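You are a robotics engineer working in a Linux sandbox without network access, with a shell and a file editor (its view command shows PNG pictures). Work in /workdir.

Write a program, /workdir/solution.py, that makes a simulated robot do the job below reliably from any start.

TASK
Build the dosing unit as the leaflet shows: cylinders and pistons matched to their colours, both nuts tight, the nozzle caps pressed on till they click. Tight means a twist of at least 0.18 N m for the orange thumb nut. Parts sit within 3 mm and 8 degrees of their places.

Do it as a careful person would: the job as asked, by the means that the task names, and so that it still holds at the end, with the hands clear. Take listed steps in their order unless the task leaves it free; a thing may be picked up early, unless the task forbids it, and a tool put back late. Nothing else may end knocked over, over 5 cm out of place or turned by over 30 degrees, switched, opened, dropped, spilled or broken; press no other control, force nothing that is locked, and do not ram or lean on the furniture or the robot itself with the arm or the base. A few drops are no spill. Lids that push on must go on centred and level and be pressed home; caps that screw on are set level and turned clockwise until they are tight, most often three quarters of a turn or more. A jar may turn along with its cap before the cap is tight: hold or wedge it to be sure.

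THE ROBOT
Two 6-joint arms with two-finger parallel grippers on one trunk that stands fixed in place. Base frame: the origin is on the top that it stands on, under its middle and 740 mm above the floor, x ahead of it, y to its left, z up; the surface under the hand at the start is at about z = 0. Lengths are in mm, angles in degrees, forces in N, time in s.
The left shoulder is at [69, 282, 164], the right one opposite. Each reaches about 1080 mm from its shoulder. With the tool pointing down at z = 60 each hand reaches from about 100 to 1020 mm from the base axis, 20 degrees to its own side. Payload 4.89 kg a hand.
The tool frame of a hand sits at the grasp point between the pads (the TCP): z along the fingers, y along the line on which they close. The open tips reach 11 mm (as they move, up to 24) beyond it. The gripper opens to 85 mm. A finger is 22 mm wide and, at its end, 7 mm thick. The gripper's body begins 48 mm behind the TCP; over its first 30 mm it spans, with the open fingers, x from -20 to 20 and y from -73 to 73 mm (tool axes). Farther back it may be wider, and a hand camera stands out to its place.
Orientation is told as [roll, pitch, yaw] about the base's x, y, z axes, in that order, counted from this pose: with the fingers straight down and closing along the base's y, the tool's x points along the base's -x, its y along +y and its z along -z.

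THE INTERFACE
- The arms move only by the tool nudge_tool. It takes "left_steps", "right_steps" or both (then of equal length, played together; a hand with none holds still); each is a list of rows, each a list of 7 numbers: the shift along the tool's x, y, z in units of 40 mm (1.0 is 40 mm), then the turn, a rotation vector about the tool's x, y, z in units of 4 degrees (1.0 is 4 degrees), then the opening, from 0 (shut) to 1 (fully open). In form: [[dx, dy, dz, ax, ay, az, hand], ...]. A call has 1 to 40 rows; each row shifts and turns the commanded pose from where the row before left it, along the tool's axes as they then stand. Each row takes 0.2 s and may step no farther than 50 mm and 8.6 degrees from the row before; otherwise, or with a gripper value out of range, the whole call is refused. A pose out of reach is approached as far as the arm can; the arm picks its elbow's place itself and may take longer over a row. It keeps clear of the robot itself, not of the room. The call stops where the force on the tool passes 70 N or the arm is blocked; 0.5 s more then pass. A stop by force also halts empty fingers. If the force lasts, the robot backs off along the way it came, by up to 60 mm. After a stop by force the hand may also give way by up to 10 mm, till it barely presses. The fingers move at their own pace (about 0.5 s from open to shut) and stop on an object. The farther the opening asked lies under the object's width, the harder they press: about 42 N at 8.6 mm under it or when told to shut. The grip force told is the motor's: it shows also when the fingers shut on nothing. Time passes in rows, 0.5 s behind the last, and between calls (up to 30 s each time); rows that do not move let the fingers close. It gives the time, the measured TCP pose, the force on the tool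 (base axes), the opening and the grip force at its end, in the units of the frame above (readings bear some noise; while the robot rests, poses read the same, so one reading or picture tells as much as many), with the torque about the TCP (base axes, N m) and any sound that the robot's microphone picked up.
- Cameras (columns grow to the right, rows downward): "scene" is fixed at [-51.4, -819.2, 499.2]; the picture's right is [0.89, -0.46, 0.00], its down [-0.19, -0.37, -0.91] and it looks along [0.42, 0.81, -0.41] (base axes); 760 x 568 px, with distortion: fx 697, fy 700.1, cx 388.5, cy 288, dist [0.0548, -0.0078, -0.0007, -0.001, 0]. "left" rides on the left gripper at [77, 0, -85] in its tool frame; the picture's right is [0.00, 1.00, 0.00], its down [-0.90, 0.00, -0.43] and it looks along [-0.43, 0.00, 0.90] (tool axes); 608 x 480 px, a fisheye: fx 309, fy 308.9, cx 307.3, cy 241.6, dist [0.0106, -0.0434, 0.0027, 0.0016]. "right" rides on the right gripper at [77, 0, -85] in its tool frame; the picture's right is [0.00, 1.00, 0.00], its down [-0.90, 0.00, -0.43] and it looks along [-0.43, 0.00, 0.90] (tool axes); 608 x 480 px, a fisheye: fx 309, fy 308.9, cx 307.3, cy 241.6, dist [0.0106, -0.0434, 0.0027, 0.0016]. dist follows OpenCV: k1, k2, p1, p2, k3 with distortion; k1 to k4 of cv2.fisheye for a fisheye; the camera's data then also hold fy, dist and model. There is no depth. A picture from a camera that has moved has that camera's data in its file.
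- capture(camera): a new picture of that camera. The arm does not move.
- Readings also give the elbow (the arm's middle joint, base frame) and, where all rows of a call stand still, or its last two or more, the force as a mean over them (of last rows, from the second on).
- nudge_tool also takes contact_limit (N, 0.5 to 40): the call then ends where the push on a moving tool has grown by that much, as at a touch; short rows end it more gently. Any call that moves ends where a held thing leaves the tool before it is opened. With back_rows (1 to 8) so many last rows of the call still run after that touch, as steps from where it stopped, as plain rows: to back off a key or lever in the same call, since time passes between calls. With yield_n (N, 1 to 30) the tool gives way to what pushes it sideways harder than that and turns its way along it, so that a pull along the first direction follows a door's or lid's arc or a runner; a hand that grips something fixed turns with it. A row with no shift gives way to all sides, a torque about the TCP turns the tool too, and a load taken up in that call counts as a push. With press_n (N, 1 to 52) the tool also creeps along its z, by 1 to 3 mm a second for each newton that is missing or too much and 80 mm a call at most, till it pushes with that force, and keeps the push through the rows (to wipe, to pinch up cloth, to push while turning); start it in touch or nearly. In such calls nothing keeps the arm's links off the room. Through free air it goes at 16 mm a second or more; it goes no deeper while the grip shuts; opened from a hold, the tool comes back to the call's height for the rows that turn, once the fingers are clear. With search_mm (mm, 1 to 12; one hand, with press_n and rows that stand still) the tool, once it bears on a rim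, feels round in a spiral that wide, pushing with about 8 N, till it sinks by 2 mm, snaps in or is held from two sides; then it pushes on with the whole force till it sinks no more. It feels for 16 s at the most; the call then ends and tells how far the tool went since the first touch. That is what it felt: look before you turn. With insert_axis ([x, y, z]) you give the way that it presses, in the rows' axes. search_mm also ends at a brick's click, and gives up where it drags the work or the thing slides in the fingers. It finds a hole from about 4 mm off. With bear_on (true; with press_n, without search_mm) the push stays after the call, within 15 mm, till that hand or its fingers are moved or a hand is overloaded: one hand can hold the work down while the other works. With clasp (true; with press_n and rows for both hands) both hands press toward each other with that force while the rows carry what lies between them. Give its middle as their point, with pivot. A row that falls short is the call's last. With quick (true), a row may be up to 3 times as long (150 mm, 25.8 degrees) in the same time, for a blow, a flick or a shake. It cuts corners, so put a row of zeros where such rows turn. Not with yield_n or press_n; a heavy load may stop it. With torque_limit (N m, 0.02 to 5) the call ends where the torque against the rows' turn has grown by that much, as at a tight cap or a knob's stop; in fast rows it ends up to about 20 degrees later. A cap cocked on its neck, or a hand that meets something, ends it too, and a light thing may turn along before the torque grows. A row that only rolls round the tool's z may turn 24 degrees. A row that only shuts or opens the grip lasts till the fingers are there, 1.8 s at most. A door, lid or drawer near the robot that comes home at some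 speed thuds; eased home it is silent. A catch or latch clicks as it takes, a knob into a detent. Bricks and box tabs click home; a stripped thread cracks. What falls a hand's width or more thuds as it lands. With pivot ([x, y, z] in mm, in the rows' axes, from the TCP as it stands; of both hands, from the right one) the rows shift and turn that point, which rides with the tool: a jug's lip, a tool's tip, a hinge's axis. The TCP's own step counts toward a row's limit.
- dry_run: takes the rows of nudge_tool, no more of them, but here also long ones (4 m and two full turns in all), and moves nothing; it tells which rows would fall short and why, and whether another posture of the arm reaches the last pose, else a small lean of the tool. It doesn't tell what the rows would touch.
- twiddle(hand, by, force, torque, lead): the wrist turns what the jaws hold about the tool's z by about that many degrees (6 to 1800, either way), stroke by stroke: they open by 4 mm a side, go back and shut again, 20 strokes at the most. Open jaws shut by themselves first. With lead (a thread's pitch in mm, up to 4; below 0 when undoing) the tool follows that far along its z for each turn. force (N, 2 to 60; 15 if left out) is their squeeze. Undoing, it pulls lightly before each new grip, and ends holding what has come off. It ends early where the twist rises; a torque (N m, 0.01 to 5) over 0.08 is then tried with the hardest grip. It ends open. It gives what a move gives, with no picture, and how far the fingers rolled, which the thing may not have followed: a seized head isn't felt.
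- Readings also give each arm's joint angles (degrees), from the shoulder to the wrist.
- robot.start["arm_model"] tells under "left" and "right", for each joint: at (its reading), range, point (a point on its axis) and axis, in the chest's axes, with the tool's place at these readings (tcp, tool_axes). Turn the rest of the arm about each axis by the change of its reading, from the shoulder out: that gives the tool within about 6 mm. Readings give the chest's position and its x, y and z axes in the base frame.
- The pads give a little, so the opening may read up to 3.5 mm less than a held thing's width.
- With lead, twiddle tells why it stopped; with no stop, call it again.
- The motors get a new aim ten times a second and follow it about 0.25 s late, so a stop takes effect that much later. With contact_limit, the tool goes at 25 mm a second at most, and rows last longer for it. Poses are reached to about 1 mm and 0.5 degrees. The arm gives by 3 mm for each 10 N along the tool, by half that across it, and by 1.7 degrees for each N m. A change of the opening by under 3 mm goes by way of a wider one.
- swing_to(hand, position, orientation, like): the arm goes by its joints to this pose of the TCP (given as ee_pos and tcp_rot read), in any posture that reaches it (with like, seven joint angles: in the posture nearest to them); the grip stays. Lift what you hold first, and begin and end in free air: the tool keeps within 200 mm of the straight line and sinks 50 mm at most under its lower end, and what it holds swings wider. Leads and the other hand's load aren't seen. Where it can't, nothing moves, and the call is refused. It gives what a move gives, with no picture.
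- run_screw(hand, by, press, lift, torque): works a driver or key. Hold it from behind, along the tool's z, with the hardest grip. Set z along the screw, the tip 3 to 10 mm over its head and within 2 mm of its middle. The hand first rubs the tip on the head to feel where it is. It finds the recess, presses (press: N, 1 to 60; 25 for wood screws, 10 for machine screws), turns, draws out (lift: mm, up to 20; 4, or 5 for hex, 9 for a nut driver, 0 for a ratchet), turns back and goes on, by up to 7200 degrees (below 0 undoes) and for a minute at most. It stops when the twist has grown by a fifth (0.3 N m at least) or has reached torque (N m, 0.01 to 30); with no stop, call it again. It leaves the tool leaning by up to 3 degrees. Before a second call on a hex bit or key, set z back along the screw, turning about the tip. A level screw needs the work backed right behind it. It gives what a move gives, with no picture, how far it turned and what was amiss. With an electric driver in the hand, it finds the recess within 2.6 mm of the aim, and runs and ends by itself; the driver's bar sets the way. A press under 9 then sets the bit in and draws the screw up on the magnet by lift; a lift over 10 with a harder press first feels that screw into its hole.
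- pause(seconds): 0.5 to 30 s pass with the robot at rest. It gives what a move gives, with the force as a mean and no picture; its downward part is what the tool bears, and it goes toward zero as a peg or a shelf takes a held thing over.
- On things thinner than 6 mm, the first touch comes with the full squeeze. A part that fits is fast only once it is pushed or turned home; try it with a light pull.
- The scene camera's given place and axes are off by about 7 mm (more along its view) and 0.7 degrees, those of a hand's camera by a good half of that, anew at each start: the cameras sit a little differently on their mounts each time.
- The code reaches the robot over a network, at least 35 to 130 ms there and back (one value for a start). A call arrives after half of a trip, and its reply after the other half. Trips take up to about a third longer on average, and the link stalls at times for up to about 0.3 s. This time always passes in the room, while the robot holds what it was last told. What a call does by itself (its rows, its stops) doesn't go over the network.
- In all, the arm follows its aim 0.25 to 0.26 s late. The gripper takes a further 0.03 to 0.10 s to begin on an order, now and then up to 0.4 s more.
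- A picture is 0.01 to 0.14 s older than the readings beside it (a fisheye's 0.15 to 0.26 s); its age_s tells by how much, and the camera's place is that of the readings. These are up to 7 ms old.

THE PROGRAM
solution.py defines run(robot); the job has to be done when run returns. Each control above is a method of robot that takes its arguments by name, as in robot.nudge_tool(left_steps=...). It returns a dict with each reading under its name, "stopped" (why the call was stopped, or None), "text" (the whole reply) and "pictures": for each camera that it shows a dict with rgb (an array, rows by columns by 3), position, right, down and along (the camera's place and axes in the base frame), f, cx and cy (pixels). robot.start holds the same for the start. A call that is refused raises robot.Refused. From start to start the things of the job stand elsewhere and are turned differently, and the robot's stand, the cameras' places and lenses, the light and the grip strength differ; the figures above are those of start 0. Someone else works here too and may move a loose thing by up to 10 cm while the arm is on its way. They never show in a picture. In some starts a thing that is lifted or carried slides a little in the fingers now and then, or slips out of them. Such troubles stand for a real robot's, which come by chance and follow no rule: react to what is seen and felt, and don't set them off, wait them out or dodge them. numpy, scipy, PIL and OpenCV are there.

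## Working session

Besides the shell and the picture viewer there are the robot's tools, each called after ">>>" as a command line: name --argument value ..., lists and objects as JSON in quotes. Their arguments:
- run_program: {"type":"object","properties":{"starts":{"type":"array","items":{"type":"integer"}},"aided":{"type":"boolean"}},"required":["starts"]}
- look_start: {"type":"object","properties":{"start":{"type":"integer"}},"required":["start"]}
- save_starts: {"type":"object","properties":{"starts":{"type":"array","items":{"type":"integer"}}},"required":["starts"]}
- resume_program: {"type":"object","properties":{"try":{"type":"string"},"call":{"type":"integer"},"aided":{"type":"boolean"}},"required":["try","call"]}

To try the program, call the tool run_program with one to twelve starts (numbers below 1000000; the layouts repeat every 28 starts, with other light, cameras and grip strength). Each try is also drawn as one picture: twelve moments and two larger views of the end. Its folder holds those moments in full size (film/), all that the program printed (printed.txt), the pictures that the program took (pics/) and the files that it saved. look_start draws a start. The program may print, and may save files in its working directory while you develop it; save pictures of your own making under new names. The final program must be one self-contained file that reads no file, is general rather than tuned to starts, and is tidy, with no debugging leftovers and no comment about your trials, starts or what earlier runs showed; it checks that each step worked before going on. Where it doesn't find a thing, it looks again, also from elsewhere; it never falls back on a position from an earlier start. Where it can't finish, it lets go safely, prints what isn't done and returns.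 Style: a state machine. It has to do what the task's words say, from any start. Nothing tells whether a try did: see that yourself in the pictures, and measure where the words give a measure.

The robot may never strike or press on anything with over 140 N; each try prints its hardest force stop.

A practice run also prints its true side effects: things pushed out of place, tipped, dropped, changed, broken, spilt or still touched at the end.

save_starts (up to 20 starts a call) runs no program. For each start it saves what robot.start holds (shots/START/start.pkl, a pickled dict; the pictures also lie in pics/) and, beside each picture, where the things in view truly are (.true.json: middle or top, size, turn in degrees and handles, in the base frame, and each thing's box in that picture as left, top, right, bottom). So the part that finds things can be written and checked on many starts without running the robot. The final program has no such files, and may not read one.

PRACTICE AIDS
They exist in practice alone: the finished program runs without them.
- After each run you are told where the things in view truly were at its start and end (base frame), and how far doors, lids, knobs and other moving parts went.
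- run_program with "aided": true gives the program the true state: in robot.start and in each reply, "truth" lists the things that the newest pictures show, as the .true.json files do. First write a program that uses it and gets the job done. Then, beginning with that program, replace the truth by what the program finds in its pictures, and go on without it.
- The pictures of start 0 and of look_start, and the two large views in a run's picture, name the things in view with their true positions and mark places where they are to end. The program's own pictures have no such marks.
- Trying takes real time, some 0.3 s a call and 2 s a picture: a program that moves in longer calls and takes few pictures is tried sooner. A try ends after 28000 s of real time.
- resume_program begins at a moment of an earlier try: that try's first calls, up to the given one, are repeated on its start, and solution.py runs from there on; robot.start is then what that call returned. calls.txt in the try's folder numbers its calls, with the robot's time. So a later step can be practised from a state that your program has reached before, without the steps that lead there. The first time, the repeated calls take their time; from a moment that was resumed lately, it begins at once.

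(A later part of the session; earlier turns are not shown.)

>>> run_program --starts '[2814,2815,2816,2817,2818,2819,2820,2821,2822,2823,2824,2826]' --aided true

```text
start 2814: the program ran to its end; ended at 878 s after 295 calls; force stops 0; side effects: none; picture: runs/017_start2814/film.png
truly, at the start (base frame, mm): red pump cylinder middle [458.0, 328.0, 28.0], turned -145.0 degrees; red piston middle [154.0, -78.0, 36.0], turned -76.0 degrees; filling nozzle middle [200.0, -113.0, 8.0], turned 170.0 degrees; green pump cylinder middle [472.0, 265.0, 28.0], turned -179.0 degrees; green piston middle [314.0, -165.0, 36.0], turned -97.0 degrees; filling nozzle middle [497.0, -200.0, 8.0], turned -148.0 degrees; yellow pump cylinder middle [332.0, 196.0, 28.0], turned 2.0 degrees; yellow piston middle [300.0, -251.0, 36.0], turned -84.0 degrees; filling nozzle middle [242.0, -36.0, 8.0], turned -4.0 degrees; black drive bar middle [268.0, 171.0, 16.0], turned -83.0 degrees; purple nozzle cap middle [442.0, 222.0, 8.0], turned 164.0 degrees; purple nozzle cap middle [306.0, -37.0, 8.0], turned 88.0 degrees; purple nozzle cap middle [147.0, -280.0, 8.0], turned -67.0 degrees; orange thumb nut middle [489.0, 57.0, 9.0], turned 101.0 degrees; orange thumb nut middle [194.0, 54.0, 9.0], turned 54.0 degrees; leaflet middle [636.0, 40.0, 133.0], turned -90.0 degrees
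truly, at the end (base frame, mm): red pump cylinder middle [425.0, 93.0, 40.0], turned 172.0 degrees; red piston middle [425.0, 94.0, 58.0], turned -78.0 degrees; filling nozzle middle [357.0, 94.0, 62.0], turned 130.0 degrees; green pump cylinder middle [425.0, 40.0, 40.0], turned 150.0 degrees; green piston middle [424.0, 40.0, 58.0], turned -79.0 degrees; filling nozzle middle [357.0, 40.0, 62.0], turned 135.0 degrees; yellow pump cylinder middle [425.0, -15.0, 40.0], turned -27.0 degrees; yellow piston middle [425.0, -14.0, 58.0], turned -70.0 degrees; filling nozzle middle [357.0, -14.0, 62.0], turned 73.0 degrees; black drive bar middle [424.0, 40.0, 91.0], turned -90.0 degrees; purple nozzle cap middle [357.0, 40.0, 90.0], turned 179.0 degrees; purple nozzle cap middle [357.0, -14.0, 90.0], turned 103.0 degrees; purple nozzle cap middle [357.0, 94.0, 90.0], turned -82.0 degrees; orange thumb nut middle [425.0, 138.0, 104.0], turned -18.0 degrees; orange thumb nut middle [425.0, -58.0, 104.0], turned -15.0 degrees; blue rotor disc middle [397.0, -450.0, 4.0], turned 90.0 degrees
The dosing unit is built.

start 2815: the program ran to its end; ended at 1096 s after 388 calls; force stops 0; side effects: none; picture: runs/017_start2815/film.png
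truly, at the start (base frame, mm): red pump cylinder middle [273.0, 183.0, 28.0], turned -104.0 degrees; red piston middle [70.0, -49.0, 36.0], turned -27.0 degrees; filling nozzle middle [178.0, -183.0, 8.0], turned -68.0 degrees; green pump cylinder middle [450.0, 17.0, 28.0], turned -114.0 degrees; green piston middle [252.0, -261.0, 36.0], turned -22.0 degrees; filling nozzle middle [136.0, 4.0, 8.0], turned 166.0 degrees; yellow pump cylinder middle [446.0, 206.0, 28.0], turned -170.0 degrees; yellow piston middle [375.0, 141.0, 36.0], turned -106.0 degrees; filling nozzle middle [224.0, -73.0, 8.0], turned 163.0 degrees; black drive bar middle [205.0, 111.0, 16.0], turned -88.0 degrees; purple nozzle cap middle [444.0, -30.0, 8.0], turned 146.0 degrees; purple nozzle cap middle [214.0, -391.0, 8.0], turned -45.0 degrees; purple nozzle cap middle [454.0, -116.0, 8.0], turned -96.0 degrees; orange thumb nut middle [449.0, 275.0, 9.0], turned -125.0 degrees; orange thumb nut middle [273.0, -86.0, 9.0], turned 166.0 degrees; leaflet middle [586.0, -10.0, 133.0], turned -90.0 degrees
truly, at the end (base frame, mm): red pump cylinder middle [376.0, 45.0, 40.0], turned -120.0 degrees; red piston middle [375.0, 44.0, 58.0], turned -101.0 degrees; filling nozzle middle [307.0, -10.0, 62.0], turned 76.0 degrees; green pump cylinder middle [375.0, -10.0, 40.0], turned -130.0 degrees; green piston middle [375.0, -10.0, 58.0], turned 8.0 degrees; filling nozzle middle [307.0, 44.0, 62.0], turned 117.0 degrees; yellow pump cylinder middle [374.0, -65.0, 40.0], turned 125.0 degrees; yellow piston middle [374.0, -65.0, 58.0], turned -103.0 degrees; filling nozzle middle [307.0, -64.0, 62.0], turned -109.0 degrees; black drive bar middle [374.0, -10.0, 91.0], turned -90.0 degrees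; purple nozzle cap middle [307.0, 44.0, 90.0], turned 161.0 degrees; purple nozzle cap middle [307.0, -64.0, 90.0], turned -30.0 degrees; purple nozzle cap middle [307.0, -10.0, 90.0], turned -95.0 degrees; orange thumb nut middle [375.0, 88.0, 104.0], turned 111.0 degrees; orange thumb nut middle [375.0, -108.0, 104.0], turned -130.0 degrees; steel rotor middle [437.0, -500.0, 19.0], turned 90.0 degrees
the yellow cylinder is not where it was seen
transfer: the left arm did not get through: stopped in row 1 (left hand): the held thing left the tool; the commanded pose is now the measured one
transfer: the right arm was stopped on its way up: stopped in row 7 (right hand): the held thing left the tool; the commanded pose is now the measured one
the nozzle is not where it was seen
The dosing unit is built.

start 2816: the program ran to its end; ended at 998 s after 326 calls; force stops 0; side effects: none; picture: runs/017_start2816/film.png
truly, at the start (base frame, mm): red pump cylinder middle [440.0, 118.0, 28.0], turned -75.0 degrees; red piston middle [214.0, -375.0, 36.0], turned 109.0 degrees; filling nozzle middle [566.0, -334.0, 8.0], turned 130.0 degrees; green pump cylinder middle [617.0, 253.0, 28.0], turned -19.0 degrees; green piston middle [284.0, -358.0, 36.0], turned -151.0 degrees; filling nozzle middle [214.0, -128.0, 8.0], turned -71.0 degrees; yellow pump cylinder middle [494.0, 260.0, 28.0], turned -51.0 degrees; yellow piston middle [141.0, 20.0, 36.0], turned -14.0 degrees; filling nozzle middle [506.0, -103.0, 8.0], turned 57.0 degrees; black drive bar middle [256.0, 42.0, 16.0], turned -104.0 degrees; purple nozzle cap middle [272.0, -109.0, 8.0], turned 100.0 degrees; purple nozzle cap middle [474.0, -202.0, 8.0], turned 176.0 degrees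; purple nozzle cap middle [251.0, -178.0, 8.0], turned -139.0 degrees; orange thumb nut middle [330.0, 150.0, 9.0], turned 163.0 degrees; orange thumb nut middle [420.0, 230.0, 9.0], turned -97.0 degrees; leaflet middle [636.0, -60.0, 133.0], turned -90.0 degrees
truly, at the end (base frame, mm): red pump cylinder middle [425.0, -5.0, 40.0], turned -103.0 degrees; red piston middle [425.0, -6.0, 58.0], turned 111.0 degrees; filling nozzle middle [357.0, -6.0, 62.0], turned 64.0 degrees; green pump cylinder middle [426.0, -60.0, 40.0], turned -64.0 degrees; green piston middle [425.0, -60.0, 58.0], turned -109.0 degrees; filling nozzle middle [358.0, -114.0, 62.0], turned 54.0 degrees; yellow pump cylinder middle [425.0, -114.0, 40.0], turned -96.0 degrees; yellow piston middle [425.0, -114.0, 58.0], turned -31.0 degrees; filling nozzle middle [357.0, -60.0, 62.0], turned 12.0 degrees; black drive bar middle [425.0, -60.0, 91.0], turned -90.0 degrees; purple nozzle cap middle [358.0, -114.0, 90.0], turned 100.0 degrees; purple nozzle cap middle [357.0, -60.0, 90.0], turned -154.0 degrees; purple nozzle cap middle [357.0, -6.0, 90.0], turned -124.0 degrees; orange thumb nut middle [425.0, 38.0, 104.0], turned 72.0 degrees; orange thumb nut middle [425.0, -158.0, 104.0], turned 159.0 degrees; worn roller middle [427.0, -470.0, 11.0], turned 90.0 degrees
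The dosing unit is built.

start 2817: the program ran to its end; ended at 937 s after 321 calls; force stops 0; side effects: none; picture: runs/017_start2817/film.png
truly, at the start (base frame, mm): red pump cylinder middle [103.0, 5.0, 28.0], turned 15.0 degrees; red piston middle [420.0, -214.0, 36.0], turned -112.0 degrees; filling nozzle middle [219.0, -351.0, 8.0], turned 10.0 degrees; green pump cylinder middle [610.0, 179.0, 28.0], turned -58.0 degrees; green piston middle [219.0, -202.0, 36.0], turned 168.0 degrees; filling nozzle middle [124.0, -155.0, 8.0], turned -112.0 degrees; yellow pump cylinder middle [280.0, 80.0, 28.0], turned 60.0 degrees; yellow piston middle [504.0, -428.0, 36.0], turned 132.0 degrees; filling nozzle middle [167.0, -272.0, 8.0], turned 165.0 degrees; black drive bar middle [215.0, -46.0, 16.0], turned -87.0 degrees; purple nozzle cap middle [447.0, -286.0, 8.0], turned 66.0 degrees; purple nozzle cap middle [445.0, -158.0, 8.0], turned 21.0 degrees; purple nozzle cap middle [466.0, -359.0, 8.0], turned 70.0 degrees; orange thumb nut middle [445.0, -63.0, 9.0], turned -37.0 degrees; orange thumb nut middle [399.0, 66.0, 9.0], turned -23.0 degrees; leaflet middle [579.0, -98.0, 133.0], turned -90.0 degrees
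truly, at the end (base frame, mm): red pump cylinder middle [375.0, -55.0, 40.0], turned -14.0 degrees; red piston middle [375.0, -56.0, 58.0], turned -95.0 degrees; filling nozzle middle [307.0, -110.0, 62.0], turned 9.0 degrees; green pump cylinder middle [375.0, -110.0, 40.0], turned -73.0 degrees; green piston middle [375.0, -111.0, 58.0], turned 168.0 degrees; filling nozzle middle [307.0, -164.0, 62.0], turned 15.0 degrees; yellow pump cylinder middle [376.0, -164.0, 40.0], turned 60.0 degrees; yellow piston middle [375.0, -164.0, 58.0], turned 163.0 degrees; filling nozzle middle [306.0, -56.0, 62.0], turned 18.0 degrees; black drive bar middle [375.0, -110.0, 91.0], turned -90.0 degrees; purple nozzle cap middle [307.0, -164.0, 90.0], turned 96.0 degrees; purple nozzle cap middle [306.0, -56.0, 90.0], turned 21.0 degrees; purple nozzle cap middle [307.0, -110.0, 90.0], turned 115.0 degrees; orange thumb nut middle [375.0, -208.0, 104.0], turned 28.0 degrees; orange thumb nut middle [375.0, -12.0, 104.0], turned -100.0 degrees; worn roller middle [377.0, -520.0, 11.0], turned 90.0 degrees
The dosing unit is built.

start 2818: the program ran to its end; ended at 1276 s after 418 calls; force stops 0; side effects: none; picture: runs/017_start2818/film.png
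truly, at the start (base frame, mm): red pump cylinder middle [332.0, 170.0, 28.0], turned 124.0 degrees; red piston middle [297.0, -75.0, 36.0], turned -68.0 degrees; filling nozzle middle [489.0, -198.0, 8.0], turned -75.0 degrees; green pump cylinder middle [451.0, 254.0, 28.0], turned 13.0 degrees; green piston middle [295.0, -326.0, 36.0], turned 169.0 degrees; filling nozzle middle [475.0, -244.0, 8.0], turned -75.0 degrees; yellow pump cylinder middle [412.0, 118.0, 28.0], turned 43.0 degrees; yellow piston middle [463.0, 106.0, 36.0], turned 96.0 degrees; filling nozzle middle [154.0, -152.0, 8.0], turned 143.0 degrees; black drive bar middle [218.0, -19.0, 16.0], turned -91.0 degrees; purple nozzle cap middle [262.0, -288.0, 8.0], turned -80.0 degrees; purple nozzle cap middle [504.0, -114.0, 8.0], turned 117.0 degrees; purple nozzle cap middle [248.0, -232.0, 8.0], turned -81.0 degrees; orange thumb nut middle [500.0, -34.0, 9.0], turned 63.0 degrees; orange thumb nut middle [277.0, 105.0, 9.0], turned -66.0 degrees; leaflet middle [636.0, -60.0, 133.0], turned -90.0 degrees
truly, at the end (base frame, mm): red pump cylinder middle [425.0, -6.0, 40.0], turned 94.0 degrees; red piston middle [425.0, -6.0, 58.0], turned -66.0 degrees; filling nozzle middle [360.0, 41.0, 36.0], turned 19.0 degrees; green pump cylinder middle [424.0, -60.0, 40.0], turned -32.0 degrees; green piston middle [424.0, -60.0, 58.0], turned -139.0 degrees; filling nozzle middle [357.0, -60.0, 62.0], turned 5.0 degrees; yellow pump cylinder middle [425.0, -115.0, 40.0], turned 30.0 degrees; yellow piston middle [425.0, -115.0, 58.0], turned 79.0 degrees; filling nozzle middle [357.0, -114.0, 62.0], turned 17.0 degrees; black drive bar middle [425.0, -60.0, 91.0], turned -90.0 degrees;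 purple nozzle cap middle [262.0, -288.0, 8.0], turned -80.0 degrees; purple nozzle cap middle [504.0, -114.0, 8.0], turned 117.0 degrees; purple nozzle cap middle [248.0, -232.0, 8.0], turned -81.0 degrees; orange thumb nut middle [425.0, 38.0, 104.0], turned -11.0 degrees; orange thumb nut middle [425.0, -158.0, 104.0], turned -156.0 degrees; worn roller middle [427.0, -470.0, 11.0], turned 90.0 degrees
the nozzle did not stay in its place
the nozzle is not where it was seen
the nozzle is not where it was seen
the nozzle is not where it was seen
the nozzle was not found
Not done: nozzle, cap, cap, cap

start 2819: the program ran to its end; ended at 943 s after 321 calls; force stops 0; side effects: none; picture: runs/017_start2819/film.png
truly, at the start (base frame, mm): red pump cylinder middle [458.0, 217.0, 28.0], turned -16.0 degrees; red piston middle [234.0, -302.0, 36.0], turned 106.0 degrees; filling nozzle middle [439.0, -359.0, 8.0], turned 48.0 degrees; green pump cylinder middle [517.0, 136.0, 28.0], turned 50.0 degrees; filling nozzle middle [220.0, -396.0, 8.0], turned 39.0 degrees; yellow pump cylinder middle [450.0, -99.0, 28.0], turned -89.0 degrees; yellow piston middle [443.0, -225.0, 36.0], turned 80.0 degrees; filling nozzle middle [244.0, -236.0, 8.0], turned -1.0 degrees; black drive bar middle [172.0, -92.0, 16.0], turned -88.0 degrees; purple nozzle cap middle [509.0, -431.0, 8.0], turned -35.0 degrees; purple nozzle cap middle [454.0, -277.0, 8.0], turned 108.0 degrees; purple nozzle cap middle [232.0, -146.0, 8.0], turned 21.0 degrees; orange thumb nut middle [386.0, 39.0, 9.0], turned -80.0 degrees; orange thumb nut middle [436.0, 1.0, 9.0], turned 111.0 degrees; leaflet middle [586.0, -160.0, 133.0], turned -90.0 degrees; grey parts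 block middle [347.0, -400.0, 14.0], turned -90.0 degrees
truly, at the end (base frame, mm): red pump cylinder middle [375.0, -107.0, 40.0], turned -45.0 degrees; red piston middle [375.0, -107.0, 58.0], turned 121.0 degrees; filling nozzle middle [307.0, -160.0, 62.0], turned 80.0 degrees; green pump cylinder middle [375.0, -160.0, 40.0], turned 19.0 degrees; green piston middle [375.0, -160.0, 58.0], turned -35.0 degrees; filling nozzle middle [307.0, -106.0, 62.0], turned 17.0 degrees; yellow pump cylinder middle [375.0, -215.0, 40.0], turned -74.0 degrees; yellow piston middle [375.0, -214.0, 58.0], turned 79.0 degrees; filling nozzle middle [307.0, -214.0, 62.0], turned 131.0 degrees; black drive bar middle [375.0, -160.0, 91.0], turned -90.0 degrees; purple nozzle cap middle [307.0, -160.0, 90.0], turned 55.0 degrees; purple nozzle cap middle [307.0, -214.0, 90.0], turned 93.0 degrees; purple nozzle cap middle [307.0, -106.0, 90.0], turned 20.0 degrees; orange thumb nut middle [375.0, -62.0, 104.0], turned -168.0 degrees; orange thumb nut middle [375.0, -258.0, 104.0], turned 9.0 degrees; roller middle [417.0, -510.0, 11.0], turned 90.0 degrees
The dosing unit is built.

start 2820: the program ran to its end; ended at 1214 s after 475 calls; force stops 0; side effects: none; picture: runs/017_start2820/film.png
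truly, at the start (base frame, mm): red pump cylinder middle [205.0, 130.0, 28.0], turned -92.0 degrees; red piston middle [330.0, 36.0, 36.0], turned 28.0 degrees; filling nozzle middle [238.0, -224.0, 8.0], turned 37.0 degrees; green pump cylinder middle [180.0, 65.0, 28.0], turned 19.0 degrees; green piston middle [306.0, -126.0, 36.0], turned -138.0 degrees; filling nozzle middle [341.0, -272.0, 8.0], turned -148.0 degrees; yellow pump cylinder middle [407.0, 238.0, 28.0], turned -9.0 degrees; yellow piston middle [199.0, -90.0, 36.0], turned 179.0 degrees; filling nozzle middle [479.0, -212.0, 8.0], turned 11.0 degrees; black drive bar middle [264.0, 111.0, 16.0], turned -86.0 degrees; purple nozzle cap middle [219.0, -287.0, 8.0], turned -138.0 degrees; purple nozzle cap middle [314.0, -58.0, 8.0], turned -113.0 degrees; purple nozzle cap middle [257.0, -131.0, 8.0], turned -87.0 degrees; orange thumb nut middle [300.0, 277.0, 9.0], turned 117.0 degrees; orange thumb nut middle [512.0, 307.0, 9.0], turned -160.0 degrees; leaflet middle [616.0, 30.0, 133.0], turned -89.0 degrees
truly, at the end (base frame, mm): red pump cylinder middle [424.0, 95.0, 40.0], turned -98.0 degrees; red piston middle [425.0, 94.0, 58.0], turned 2.0 degrees; filling nozzle middle [357.0, 94.0, 62.0], turned 138.0 degrees; green pump cylinder middle [426.0, 40.0, 40.0], turned 36.0 degrees; green piston middle [426.0, 40.0, 58.0], turned -124.0 degrees; filling nozzle middle [357.0, 40.0, 62.0], turned 54.0 degrees; yellow pump cylinder middle [426.0, -15.0, 40.0], turned -81.0 degrees; yellow piston middle [425.0, -14.0, 58.0], turned 166.0 degrees; filling nozzle middle [357.0, -13.0, 62.0], turned 113.0 degrees; black drive bar middle [425.0, 41.0, 91.0], turned -90.0 degrees; purple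 nozzle cap middle [357.0, 40.0, 90.0], turned -108.0 degrees; purple nozzle cap middle [357.0, -13.0, 90.0], turned -68.0 degrees; purple nozzle cap middle [357.0, 94.0, 90.0], turned -73.0 degrees; orange thumb nut middle [425.0, 138.0, 104.0], turned -3.0 degrees; orange thumb nut middle [425.0, -58.0, 104.0], turned 83.0 degrees; blue rotor disc middle [397.0, -450.0, 4.0], turned 90.0 degrees
insert: the yellow cylinder does not go into its place
the green cylinder is not where it was seen
the nut did not stay in its place
the nozzle did not stay in its place
The dosing unit is built.

start 2821: the program ran to its end; ended at 989 s after 330 calls; force stops 0; side effects: none; picture: runs/017_start2821/film.png
truly, at the start (base frame, mm): red pump cylinder middle [293.0, 65.0, 28.0], turned -139.0 degrees; red piston middle [317.0, -245.0, 36.0], turned 7.0 degrees; filling nozzle middle [491.0, -386.0, 8.0], turned 162.0 degrees; green pump cylinder middle [300.0, 171.0, 28.0], turned 145.0 degrees; green piston middle [310.0, -383.0, 36.0], turned 143.0 degrees; filling nozzle middle [285.0, -308.0, 8.0], turned 8.0 degrees; yellow pump cylinder middle [494.0, 142.0, 28.0], turned 106.0 degrees; yellow piston middle [497.0, -128.0, 36.0], turned 121.0 degrees; filling nozzle middle [516.0, -120.0, 8.0], turned 156.0 degrees; black drive bar middle [284.0, -99.0, 16.0], turned -91.0 degrees; purple nozzle cap middle [225.0, -108.0, 8.0], turned 180.0 degrees; purple nozzle cap middle [210.0, -183.0, 8.0], turned -39.0 degrees; purple nozzle cap middle [243.0, -228.0, 8.0], turned 176.0 degrees; orange thumb nut middle [404.0, 25.0, 9.0], turned -142.0 degrees; orange thumb nut middle [176.0, -104.0, 9.0], turned -103.0 degrees; leaflet middle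 [636.0, -160.0, 133.0], turned -90.0 degrees
truly, at the end (base frame, mm): red pump cylinder middle [425.0, -105.0, 40.0], turned -140.0 degrees; red piston middle [425.0, -105.0, 58.0], turned 20.0 degrees; filling nozzle middle [357.0, -160.0, 62.0], turned 25.0 degrees; green pump cylinder middle [425.0, -160.0, 40.0], turned 131.0 degrees; green piston middle [424.0, -160.0, 58.0], turned 173.0 degrees; filling nozzle middle [357.0, -106.0, 62.0], turned 78.0 degrees; yellow pump cylinder middle [425.0, -214.0, 40.0], turned 76.0 degrees; yellow piston middle [425.0, -214.0, 58.0], turned 119.0 degrees; filling nozzle middle [358.0, -214.0, 62.0], turned -170.0 degrees; black drive bar middle [425.0, -160.0, 91.0], turned -90.0 degrees; purple nozzle cap middle [357.0, -160.0, 90.0], turned 150.0 degrees; purple nozzle cap middle [357.0, -106.0, 90.0], turned -53.0 degrees; purple nozzle cap middle [358.0, -214.0, 90.0], turned 161.0 degrees; orange thumb nut middle [425.0, -62.0, 104.0], turned 132.0 degrees; orange thumb nut middle [425.0, -258.0, 104.0], turned -80.0 degrees; roller middle [407.0, -510.0, 11.0], turned 90.0 degrees
The dosing unit is built.

start 2822: the program ran to its end; ended at 972 s after 325 calls; force stops 0; side effects: none; picture: runs/017_start2822/film.png
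truly, at the start (base frame, mm): red pump cylinder middle [373.0, 59.0, 28.0], turned -169.0 degrees; red piston middle [470.0, -122.0, 36.0], turned 8.0 degrees; filling nozzle middle [162.0, -41.0, 8.0], turned -30.0 degrees; green pump cylinder middle [456.0, 128.0, 28.0], turned 149.0 degrees; green piston middle [502.0, -197.0, 36.0], turned -99.0 degrees; filling nozzle middle [576.0, -376.0, 8.0], turned -71.0 degrees; yellow pump cylinder middle [478.0, 50.0, 28.0], turned 82.0 degrees; yellow piston middle [482.0, -276.0, 36.0], turned -85.0 degrees; filling nozzle middle [544.0, -367.0, 8.0], turned -28.0 degrees; black drive bar middle [271.0, -50.0, 16.0], turned -74.0 degrees; purple nozzle cap middle [250.0, -239.0, 8.0], turned -54.0 degrees; purple nozzle cap middle [307.0, -392.0, 8.0], turned -88.0 degrees; purple nozzle cap middle [198.0, -203.0, 8.0], turned 137.0 degrees; orange thumb nut middle [525.0, 228.0, 9.0], turned -92.0 degrees; orange thumb nut middle [232.0, 152.0, 9.0], turned -91.0 degrees; leaflet middle [634.0, -99.0, 133.0], turned -90.0 degrees
truly, at the end (base frame, mm): red pump cylinder middle [425.0, -56.0, 40.0], turned 176.0 degrees; red piston middle [425.0, -56.0, 58.0], turned 19.0 degrees; filling nozzle middle [357.0, -110.0, 62.0], turned 3.0 degrees; green pump cylinder middle [425.0, -110.0, 40.0], turned 119.0 degrees; green piston middle [425.0, -110.0, 58.0], turned -84.0 degrees; filling nozzle middle [357.0, -56.0, 62.0], turned 10.0 degrees; yellow pump cylinder middle [425.0, -164.0, 40.0], turned 67.0 degrees; yellow piston middle [425.0, -164.0, 58.0], turned -67.0 degrees; filling nozzle middle [357.0, -164.0, 62.0], turned -146.0 degrees; black drive bar middle [425.0, -110.0, 91.0], turned -90.0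 degrees; purple nozzle cap middle [357.0, -56.0, 90.0], turned -54.0 degrees; purple nozzle cap middle [357.0, -164.0, 90.0], turned -58.0 degrees; purple nozzle cap middle [357.0, -110.0, 90.0], turned 122.0 degrees; orange thumb nut middle [425.0, -208.0, 104.0], turned 160.0 degrees; orange thumb nut middle [425.0, -12.0, 104.0], turned 177.0 degrees; worn roller middle [427.0, -520.0, 11.0], turned 90.0 degrees
The dosing unit is built.

start 2823: the program ran to its end; ended at 1101 s after 394 calls; force stops 0; side effects: none; picture: runs/017_start2823/film.png
truly, at the start (base frame, mm): red pump cylinder middle [363.0, 251.0, 28.0], turned -14.0 degrees; red piston middle [217.0, -133.0, 36.0], turned -93.0 degrees; filling nozzle middle [303.0, -278.0, 8.0], turned 0.0 degrees; green pump cylinder middle [500.0, -52.0, 28.0], turned 105.0 degrees; green piston middle [563.0, -285.0, 36.0], turned 126.0 degrees; filling nozzle middle [415.0, -151.0, 8.0], turned -38.0 degrees; yellow pump cylinder middle [417.0, 234.0, 28.0], turned -166.0 degrees; yellow piston middle [231.0, -375.0, 36.0], turned 79.0 degrees; filling nozzle middle [531.0, -348.0, 8.0], turned 70.0 degrees; black drive bar middle [292.0, -13.0, 16.0], turned -88.0 degrees; purple nozzle cap middle [122.0, 26.0, 8.0], turned 146.0 degrees; purple nozzle cap middle [474.0, -155.0, 8.0], turned 22.0 degrees; purple nozzle cap middle [276.0, -181.0, 8.0], turned 144.0 degrees; orange thumb nut middle [498.0, 287.0, 9.0], turned -48.0 degrees; orange thumb nut middle [227.0, 177.0, 9.0], turned -40.0 degrees; leaflet middle [636.0, -10.0, 133.0], turned -90.0 degrees
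truly, at the end (base frame, mm): red pump cylinder middle [426.0, 44.0, 40.0], turned -57.0 degrees; red piston middle [426.0, 44.0, 58.0], turned -79.0 degrees; filling nozzle middle [358.0, 44.0, 62.0], turned 122.0 degrees; green pump cylinder middle [425.0, -10.0, 40.0], turned 105.0 degrees; green piston middle [424.0, -10.0, 58.0], turned 154.0 degrees; filling nozzle middle [358.0, -64.0, 62.0], turned 71.0 degrees; yellow pump cylinder middle [425.0, -64.0, 40.0], turned 165.0 degrees; yellow piston middle [425.0, -64.0, 58.0], turned 86.0 degrees; filling nozzle middle [357.0, -10.0, 62.0], turned -46.0 degrees; black drive bar middle [425.0, -10.0, 91.0], turned -90.0 degrees; purple nozzle cap middle [358.0, -64.0, 90.0], turned 131.0 degrees; purple nozzle cap middle [358.0, 44.0, 90.0], turned 67.0 degrees; purple nozzle cap middle [357.0, -10.0, 90.0], turned 159.0 degrees; orange thumb nut middle [425.0, -108.0, 104.0], turned -162.0 degrees; orange thumb nut middle [425.0, 88.0, 104.0], turned -133.0 degrees; blue rotor disc middle [397.0, -500.0, 4.0], turned 90.0 degrees
transfer: the right arm did not get through: stopped in row 1 (right hand): the held thing left the tool; the commanded pose is now the measured one
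The dosing unit is built.

start 2824: the program ran to its end; ended at 957 s after 328 calls; force stops 0; side effects: none; picture: runs/017_start2824/film.png
truly, at the start (base frame, mm): red pump cylinder middle [501.0, -55.0, 28.0], turned -51.0 degrees; red piston middle [285.0, -173.0, 36.0], turned -105.0 degrees; filling nozzle middle [375.0, 133.0, 8.0], turned 76.0 degrees; green pump cylinder middle [473.0, 314.0, 28.0], turned 26.0 degrees; green piston middle [212.0, -16.0, 36.0], turned -55.0 degrees; filling nozzle middle [492.0, -173.0, 8.0], turned -83.0 degrees; yellow pump cylinder middle [420.0, 190.0, 28.0], turned 132.0 degrees; yellow piston middle [252.0, -268.0, 36.0], turned 95.0 degrees; filling nozzle middle [188.0, -84.0, 8.0], turned 128.0 degrees; black drive bar middle [267.0, 0.0, 16.0], turned -90.0 degrees; purple nozzle cap middle [493.0, -236.0, 8.0], turned 132.0 degrees; purple nozzle cap middle [306.0, -126.0, 8.0], turned 143.0 degrees; orange thumb nut middle [169.0, 99.0, 9.0], turned 21.0 degrees; orange thumb nut middle [213.0, 153.0, 9.0], turned 109.0 degrees; leaflet middle [636.0, -60.0, 133.0], turned -90.0 degrees; grey parts block middle [397.0, -300.0, 14.0], turned -90.0 degrees
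truly, at the end (base frame, mm): red pump cylinder middle [425.0, -6.0, 40.0], turned -36.0 degrees; red piston middle [425.0, -7.0, 58.0], turned -103.0 degrees; filling nozzle middle [357.0, -60.0, 62.0], turned 78.0 degrees; green pump cylinder middle [425.0, -61.0, 40.0], turned -20.0 degrees; green piston middle [425.0, -61.0, 58.0], turned -70.0 degrees; filling nozzle middle [357.0, -6.0, 62.0], turned 86.0 degrees; yellow pump cylinder middle [426.0, -113.0, 40.0], turned 78.0 degrees; yellow piston middle [426.0, -114.0, 58.0], turned 110.0 degrees; filling nozzle middle [357.0, -114.0, 62.0], turned 25.0 degrees; black drive bar middle [425.0, -60.0, 91.0], turned -90.0 degrees; purple nozzle cap middle [357.0, -6.0, 90.0], turned -134.0 degrees; purple nozzle cap middle [357.0, -60.0, 90.0], turned 162.0 degrees; purple nozzle cap middle [357.0, -114.0, 90.0], turned 158.0 degrees; orange thumb nut middle [425.0, -158.0, 104.0], turned -48.0 degrees; orange thumb nut middle [425.0, 38.0, 104.0], turned 13.0 degrees; worn roller middle [427.0, -470.0, 11.0], turned 90.0 degrees
the yellow cylinder is not where it was seen
the yellow cylinder is not where it was seen
The dosing unit is built.

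start 2826: the program ran to its end; ended at 975 s after 335 calls; force stops 0; side effects: none; picture: runs/017_start2826/film.png
truly, at the start (base frame, mm): red pump cylinder middle [386.0, 201.0, 28.0], turned -156.0 degrees; red piston middle [358.0, -236.0, 36.0], turned -7.0 degrees; filling nozzle middle [374.0, -232.0, 8.0], turned 20.0 degrees; green pump cylinder middle [336.0, 112.0, 28.0], turned 35.0 degrees; green piston middle [486.0, -139.0, 36.0], turned 83.0 degrees; filling nozzle middle [318.0, -138.0, 8.0], turned -160.0 degrees; yellow pump cylinder middle [166.0, 178.0, 28.0], turned -86.0 degrees; yellow piston middle [242.0, -250.0, 36.0], turned -54.0 degrees; filling nozzle middle [288.0, -322.0, 8.0], turned -64.0 degrees; black drive bar middle [255.0, 18.0, 16.0], turned -89.0 degrees; purple nozzle cap middle [315.0, 182.0, 8.0], turned 88.0 degrees; purple nozzle cap middle [174.0, -19.0, 8.0], turned -173.0 degrees; purple nozzle cap middle [301.0, -219.0, 8.0], turned -142.0 degrees; orange thumb nut middle [462.0, 137.0, 9.0], turned -159.0 degrees; orange thumb nut middle [301.0, 227.0, 9.0], turned 118.0 degrees; leaflet middle [620.0, 3.0, 133.0], turned -93.0 degrees
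truly, at the end (base frame, mm): red pump cylinder middle [425.0, -5.0, 40.0], turned 175.0 degrees; red piston middle [425.0, -6.0, 58.0], turned 8.0 degrees; filling nozzle middle [357.0, -114.0, 62.0], turned 80.0 degrees; green pump cylinder middle [426.0, -60.0, 40.0], turned 20.0 degrees; green piston middle [426.0, -60.0, 58.0], turned 98.0 degrees; filling nozzle middle [357.0, -6.0, 62.0], turned 87.0 degrees; yellow pump cylinder middle [425.0, -113.0, 40.0], turned -101.0 degrees; yellow piston middle [425.0, -114.0, 58.0], turned -41.0 degrees; filling nozzle middle [357.0, -60.0, 62.0], turned 78.0 degrees; black drive bar middle [425.0, -60.0, 91.0], turned -90.0 degrees; purple nozzle cap middle [357.0, -114.0, 90.0], turned 58.0 degrees; purple nozzle cap middle [357.0, -60.0, 90.0], turned 157.0 degrees; purple nozzle cap middle [357.0, -6.0, 90.0], turned -112.0 degrees; orange thumb nut middle [425.0, 38.0, 104.0], turned 97.0 degrees; orange thumb nut middle [425.0, -158.0, 104.0], turned 17.0 degrees; worn roller middle [427.0, -470.0, 11.0], turned 90.0 degrees
The dosing unit is built.
```

```bash
cd /workdir; ls runs/017_start2818 | head; grep -n "nozzle" runs/017_start2818/log.txt | cut -c1-220 | head -70
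```

```text
calls.txt
film
film.png
log.txt
meta.jsonl
moves.txt
pics
printed.txt
solution.py
17:   lead nozzle 1.0 [ 462.09 -248.13    7.9 ] [-0.97 -0.24  0.  ]
18:   lead nozzle 0.99 [ 476.33 -201.02    7.9 ] [-0.97 -0.25  0.  ]
19:   lead nozzle 0.8 [ 160.81 -142.7     7.9 ] [0.6 0.8 0. ]
31:   nozzle (array([ 462.09, -248.13,    7.9 ]), array([-0.97, -0.24,  0.  ]))
32:   nozzle (array([ 476.33, -201.02,    7.9 ]), array([-0.97, -0.25,  0.  ]))
33:   nozzle (array([ 160.81, -142.7 ,    7.9 ]), array([0.6, 0.8, 0. ]))
79:== t687 call 203 nozzle [ 160.81 -142.7     7.9 ] right c17 slant -45 g14/8 lift 15.0 to [ 356.88 -114.06   32.  ]
80:recheck nozzle 0.96 0.77 [ 161.14 -142.75    7.9 ] [0.59 0.8  0.  ]
81:insert nozzle nudge 0 0 height 14.6 lift 15.0 off [-0.51  0.67] 
82:   seat nozzle shift [ 0.43 -0.16  0.63] share 0.68 True
83:== t727 call 223 nozzle [ 462.09 -248.13    7.9 ] right c32 slant 65 g14/8 lift 12.0 to [356.9  -60.06  32.  ]
84:recheck nozzle 0.64 0.81 [ 462.97 -247.41    7.9 ] [-0.97 -0.25  0.  ]
85:insert nozzle nudge 0 0 height 12.1 lift 12.0 off [-0.43  0.02] 
86:   seat nozzle shift [-0.17  0.06  0.76] share 0.72 True
88:== t761 call 237 nozzle [ 476.33 -201.02    7.9 ] right c5 slant 105 g14/8 lift 0.0 to [420.  227.    7.9]
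89:recheck nozzle 0.94 0.85 [ 476.55 -200.46    7.9 ] [-0.97 -0.26  0.  ]
90:   hold nozzle [-0.4   0.81 -2.  ] 0.77
91:insert nozzle nudge 0 0 height 0.2 lift 0.0 off [-0.48  0.54] 
92:recheck nozzle -0.04 0.45 [420.42 185.96   7.9 ] [-0. -1.  0.]
93:   other nozzle 0.95 0.78 [423.84 185.61   7.9 ] [-0.02 -1.    0.  ]
94:== t802 call 251 nozzle [423.84 185.61   7.9 ] left c20 slant -65 g14/8 lift 12.0 to [356.93  -6.06  32.  ]
95:recheck nozzle 0.96 0.6 [424.22 185.67   7.9 ] [-0.02 -1.    0.  ]
96:   hold nozzle [ 0.31  0.01 -2.92] 0.48
97:insert nozzle nudge 0 0 height 12.7 lift 12.0 off [ 0.34 -0.68] 
98:   seat nozzle shift [-0.17 -0.57 16.79] share 0.48 True
99:   seat nozzle shift [-0.12  0.04 19.74] share 0.19 True
100:PRINT the nozzle did not stay in its place
102:   seat nozzle shift [-0.54  0.21 20.9 ] share 0.23 True
103:   lead nozzle 0.42 [361.43  59.91  17.34] [ 0.31 -0.1  -0.95]
104:   lead nozzle 0.38 [ 541.76 -226.95    7.9 ] [0.05 1.   0.  ]
105:   lead nozzle 0.38 [359.88  61.06  17.43] [ 0.22  0.12 -0.97]
106:   lead nozzle 0.36 [ 541.02 -212.44    7.9 ] [ 0.14 -0.99  0.  ]
107:   lead nozzle 0.35 [ 541.06 -206.1     7.9 ] [ 0.13 -0.99  0.  ]
108:   lead nozzle 0.35 [359.51  61.89  17.37] [ 0.16  0.26 -0.95]
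109:   lead nozzle 0.35 [355.44  58.49  36.68] [-0.33  0.42  0.85]
110:   lead nozzle 0.33 [ 541.02 -227.      7.9 ] [ 0.14 -0.99  0.  ]
111:   lead nozzle 0.3 [ 540.92 -212.59    7.9 ] [0.13 0.99 0.  ]
112:   lead nozzle 0.28 [354.33  63.19  40.56] [-0.27  0.16  0.95]
113:   lead nozzle 0.27 [ 541.03 -180.63    7.9 ] [0.13 0.99 0.  ]
114:   lead nozzle 0.24 [ 406.51 -410.25    7.9 ] [ 0.18 -0.98  0.  ]
117:   seat nozzle shift [ 0.14 -0.2  20.79] share 0.16 True
118:   lead nozzle 0.3 [357.27  57.04  17.41] [ 0.11 -0.13 -0.99]
120:   lead nozzle 0.64 [ 505.87 -545.64    7.9 ] [-0.17  0.98  0.  ]
123:== t953 call 310 nozzle [ 505.87 -545.64    7.9 ] right c15 slant F g14/8 lift 0.0 to [312.  170.    7.9]
124:recheck nozzle 0.47 0.41 [ 505.6 -545.5    7.9] [-0.2   0.98  0.  ]
125:   other nozzle 0.55 0.5 [ 503.03 -545.6     7.9 ] [ 0.99 -0.15  0.  ]
126:   other nozzle 0.61 0.37 [ 500.47 -539.13    7.9 ] [0.13 0.99 0.  ]
127:   other nozzle 0.64 0.29 [ 504.25 -556.51    7.9 ] [ 0.51 -0.86  0.  ]
128:   other nozzle 0.58 0.41 [ 501.25 -545.74    7.9 ] [-0.99  0.1   0.  ]
129:PRINT the nozzle is not where it was seen
130:   lead nozzle 0.71 [ 407.23 -411.34   11.61] [-0.24 -0.94  0.23]
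131:   lead nozzle 0.49 [ 406.49 -408.2     7.9 ] [ 0.17 -0.99  0.  ]
132:   lead nozzle 0.49 [ 408.09 -407.76    7.9 ] [-0.3  -0.96  0.  ]
133:   lead nozzle 0.41 [ 487.4  -536.82    7.9 ] [-0.59  0.81  0.  ]
134:   lead nozzle 0.41 [ 503.19 -536.53    7.9 ] [0.23 0.97 0.  ]
135:   lead nozzle 0.35 [ 498.55 -546.94    7.9 ] [ 0.97 -0.25  0.  ]
136:   lead nozzle 0.34 [ 494.52 -542.19    7.9 ] [-0.98  0.18  0.  ]
137:   lead nozzle 0.15 [ 471.13 -401.6     7.9 ] [0.6 0.8 0. ]
140:   seat nozzle shift [ 1.47 -0.18 22.05] share 0.21 True
141:   lead nozzle 0.64 [364.22  62.92  16.93] [ 0.45  0.02 -0.89]
142:   lead nozzle 0.59 [362.6   61.13  17.31] [ 0.32  0.13 -0.94]
143:   lead nozzle 0.53 [357.21  58.72  36.78] [-0.52  0.06  0.85]
144:   lead nozzle 0.5 [355.52  61.26  41.24] [-0.18 -0.16  0.97]
145:   lead nozzle 0.49 [354.58  59.62  17.05] [ 0.01 -0.01 -1.  ]
146:   lead nozzle 0.47 [366.69  62.71  17.26] [ 0.27  0.24 -0.93]
147:   lead nozzle 0.46 [365.42  61.88  17.44] [ 0.16  0.17 -0.97]
148:   lead nozzle 0.46 [354.54  60.46  38.01] [-0.38  0.28  0.88]
149:   lead nozzle 0.42 [ 407.01 -412.03    7.9 ] [ 0.31 -0.95  0.  ]
150:   lead nozzle 0.32 [354.29  59.74  41.64] [-0.08  0.17  0.98]
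151:   lead nozzle 0.3 [ 496.1  -467.94    7.9 ] [-0.51  0.86  0.  ]
```

```bash
cd /workdir && cat t_p.py t_s.py t_z2.py dv.py | head -150
```

```text
import sys,glob,os,json
from util import *
# montage of pictures of a run: t_p.py run scale crop(x0,y0,x1,y1|-) calls...
d=glob.glob('runs/'+sys.argv[1]+'*')[0]; k=float(sys.argv[2]); box=None if sys.argv[3]=='-' else list(map(int,sys.argv[3].split(',')))
M=[json.loads(l) for l in open(d+'/meta.jsonl')]
fs=sorted((f for f in glob.glob(d+'/pics/*.png') if not os.path.basename(f).startswith('000_')), key=lambda f:int(os.path.basename(f).split('_')[0]))
F={m['call']:(f,m) for f,m in zip(fs,M)}; ims=[]
for c in map(int,sys.argv[4:]):
    f,m=F[min(F,key=lambda n:abs(n-c))]; im=load(f)
    if box: im=im[box[1]:box[3],box[0]:box[2]]
    im=cv2.resize(im,None,fx=k,fy=k,interpolation=cv2.INTER_CUBIC); ims.append(label(im.copy(),f'{m["call"]} {m["tag"]}',s=.5))
n=max(1,min(len(ims),1300//ims[0].shape[1]))
while len(ims)%n: ims.append(ims[0]*0)
save('v/p.png',np.vstack([np.hstack(ims[i:i+n]) for i in range(0,len(ims),n)]))
import sys,re,json,glob,numpy as np
LN=dict(cylinder=55.8,piston=70.3,bar=8,nut=17.8,nozzle=59,cap=16)
for d in sorted(glob.glob('runs/'+sys.argv[1]+'*')):
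    print(d); last=None
    for m in map(json.loads,open(d+'/meta.jsonl')):
        if m.get('grip') is None or not m['truth']: continue
        T=np.array(m['tool']); sh=m['name'].split()[-1]; F=T@np.array(m['grip']); c=F[:3,3]+F[:3,2]*LN[sh]/2
        C=[t for t in m['truth'] if sh in t['name']]
        if not C: print('  ',m['call'],m['tag'],m['name'],'not in view'); continue
        t=min(C,key=lambda t:np.linalg.norm(t['centre']-c)); e=(t['centre']-c)@T[:3,:3]; tilt=np.degrees(np.arccos(np.clip(F[2,2],-1,1)))
        if (np.linalg.norm(e)>float(sys.argv[2]) or abs(tilt-t.get('tilt',0))>2.5) and m['tag']!='release': print('  ',m['call'],m['tag'],m['name'],'err in tool',e.round(1),'tilt est/true',tilt.round(1),t.get('tilt'),'gap',m['gap'])
import S,dv,sys,json
from S import *
from util import *
run=sys.argv[1]; c=np.array(eval(sys.argv[2]),float)
V=dv.calviews(S,run,('find','approach')); V=[v for v in V if (v.labels_at(circle(c,Z,16,8)[0])!=HIDDEN).all()]
V=sorted(V,key=lambda v:norm(v.origin-c))[:8]; ims=[]
print([t for v in V for t in v.meta['truth'] if norm(t['centre']-c)<20][:1])
for v in V:
    u=v.project(c).astype(int); x,y=np.clip(u-52,0,[608-104,480-104]); ims.append(label(up(np.clip(v.image[y:y+104,x:x+104]*1.2,0,255).astype(np.uint8),3).copy(),f'{v.meta["call"]} {v.meta["tag"]} {unit(v.origin-c).round(1)}',s=.45))
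ims+=[ims[0]*0]*(-len(ims)%4); save('v/p.png',np.vstack([np.hstack(ims[i:i+4]) for i in range(0,len(ims),4)]))
from util import *
PAL=np.array([[70,110,150],[190,190,190],[20,20,20],[255,230,0],[0,200,0],[255,0,0],[255,130,0],[170,0,255],[0,255,255],[90,60,60]],np.uint8)
import importlib, sys
def views(S, run, tags=None):
    "rebuilds the views of a run with module S"
    d=glob.glob(f'runs/{run}*')[0]
    fs=sorted((f for f in glob.glob(d+'/pics/*.png') if not os.path.basename(f).startswith('000_')), key=lambda f:int(os.path.basename(f).split('_')[0]))
    M=[json.loads(l) for l in open(d+'/meta.jsonl')]
    eyes={'left':S.Eye(),'right':S.Eye()}; out=[]
    for f,m in zip(fs,M):
        if tags and m['tag'] not in tags: continue
        p=json.load(open(f[:-3]+'json')); p['rgb']=load(f)
        v=S.View(eyes[m['side']],p,np.array(m['tool']),m['gap']); v.meta=m; v.side=m['side']; v.rgb=p['rgb']; out.append(v)
    for v in out: v.update()
    return out
def oldviews(S):
    "views of the early start-0 runs, calibrated"
    eyes={'left':S.Eye(),'right':S.Eye()}
    def get(n,run='009'):
        D=pickle.load(open(glob.glob(f'runs/{run}*/{n}.pkl')[0],'rb')); s=list(D['pictures'])[0]; d=D['read']
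        T=S.pose(d[s+'_ee_pos'],S.Rotation.from_euler('xyz',d[s+'_tcp_rot'],degrees=True).as_matrix()@S.TOOL_DOWN)
        v=S.View(eyes[s],D['pictures'][s],T,d[s+'_finger_gap']); v.side=s; return v
    get('g07','007'); get('g16','007')
    S.calibrate(eyes['right'],[get('g%02d'%i,'007') for i in range(6)]); S.calibrate(eyes['left'],[get('g%02d'%i,'007') for i in (10,11,12,15,13)]+[get('cyly_t'),get('cylg_h')])
    return get
def draw(v,P,k=6,pad=10,box=None,im=None,col=(255,0,255),gain=1.):
    u=v.project(P); lo=np.maximum(u.min(0)-pad,0).astype(int); hi=(u.max(0)+pad).astype(int)
    if box is not None: lo=np.array(box[:2]); hi=np.array(box[2:])
    im=np.clip(up((v.image if im is None else im)[lo[1]:hi[1],lo[0]:hi[0]],k)*gain,0,255).astype(np.uint8).copy()
    for q in (u-lo+.5)*k-.5: cv2.circle(im,(int(q[0]*16),int(q[1]*16)),20,col,-1,cv2.LINE_AA,4)
    return im
KN={'pump cylinder':'CYLINDER','piston':'PISTON','orange thumb nut':'NUT','purple nozzle cap':'CAP','filling nozzle':'NOZZLE'}
def survey(S,run):
    V=views(S,run,('survey','ring')); pr=S.log; S.log=lambda *a:None; U={}
    for side in ('left','right'):
        W=[v for v in V if v.side==side and v.meta['tag'] in ('survey','ring')]; U[side]=S.calibrate(W[0].eye,W)
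    S.log=pr
    for v in V: v.update()
    return V,U
def truth(S,V):
    T={(t['name'],tuple(t['centre'])):t for v in V for t in v.meta['truth']}; out=[]
    for t in T.values():
        k=[b for a,b in KN.items() if t['name'].endswith(a)]
        if not k: continue
        sh=getattr(S,k[0]); col=getattr(S,t['name'].split()[0].upper(),S.GREY)
        ax=S.rotation(S.Z*t['yaw'])@S.rotation(S.X*t['tilt'])@S.Z
        out.append((sh,col,np.array(t['centre'])-ax*sh.length/2,ax))
    return out
SH=dict(cylinder='CYLINDER',piston='PISTON',bar='BAR',nut='NUT',nozzle='NOZZLE',cap='CAP')
def part_of(S,m):
    w=m['name'].split(); sh=getattr(S,SH[w[-1]]); col={'bar':S.DARK,'nut':S.ORANGE,'nozzle':S.GREY,'cap':S.PURPLE}.get(w[-1]) or getattr(S,w[0].upper())
    return S.Part(sh,col,None if m['frame'] is None else np.array(m['frame']))
def calviews(S,run,tags):
    "views with the calibration that the run had"
    V=views(S,run,('survey',)+tuple(tags))
    for v in V:
        if v.meta['tag']!='survey': v.eye.correction=np.array(v.meta['correction'])
    for v in V: v.update()
    return V
```

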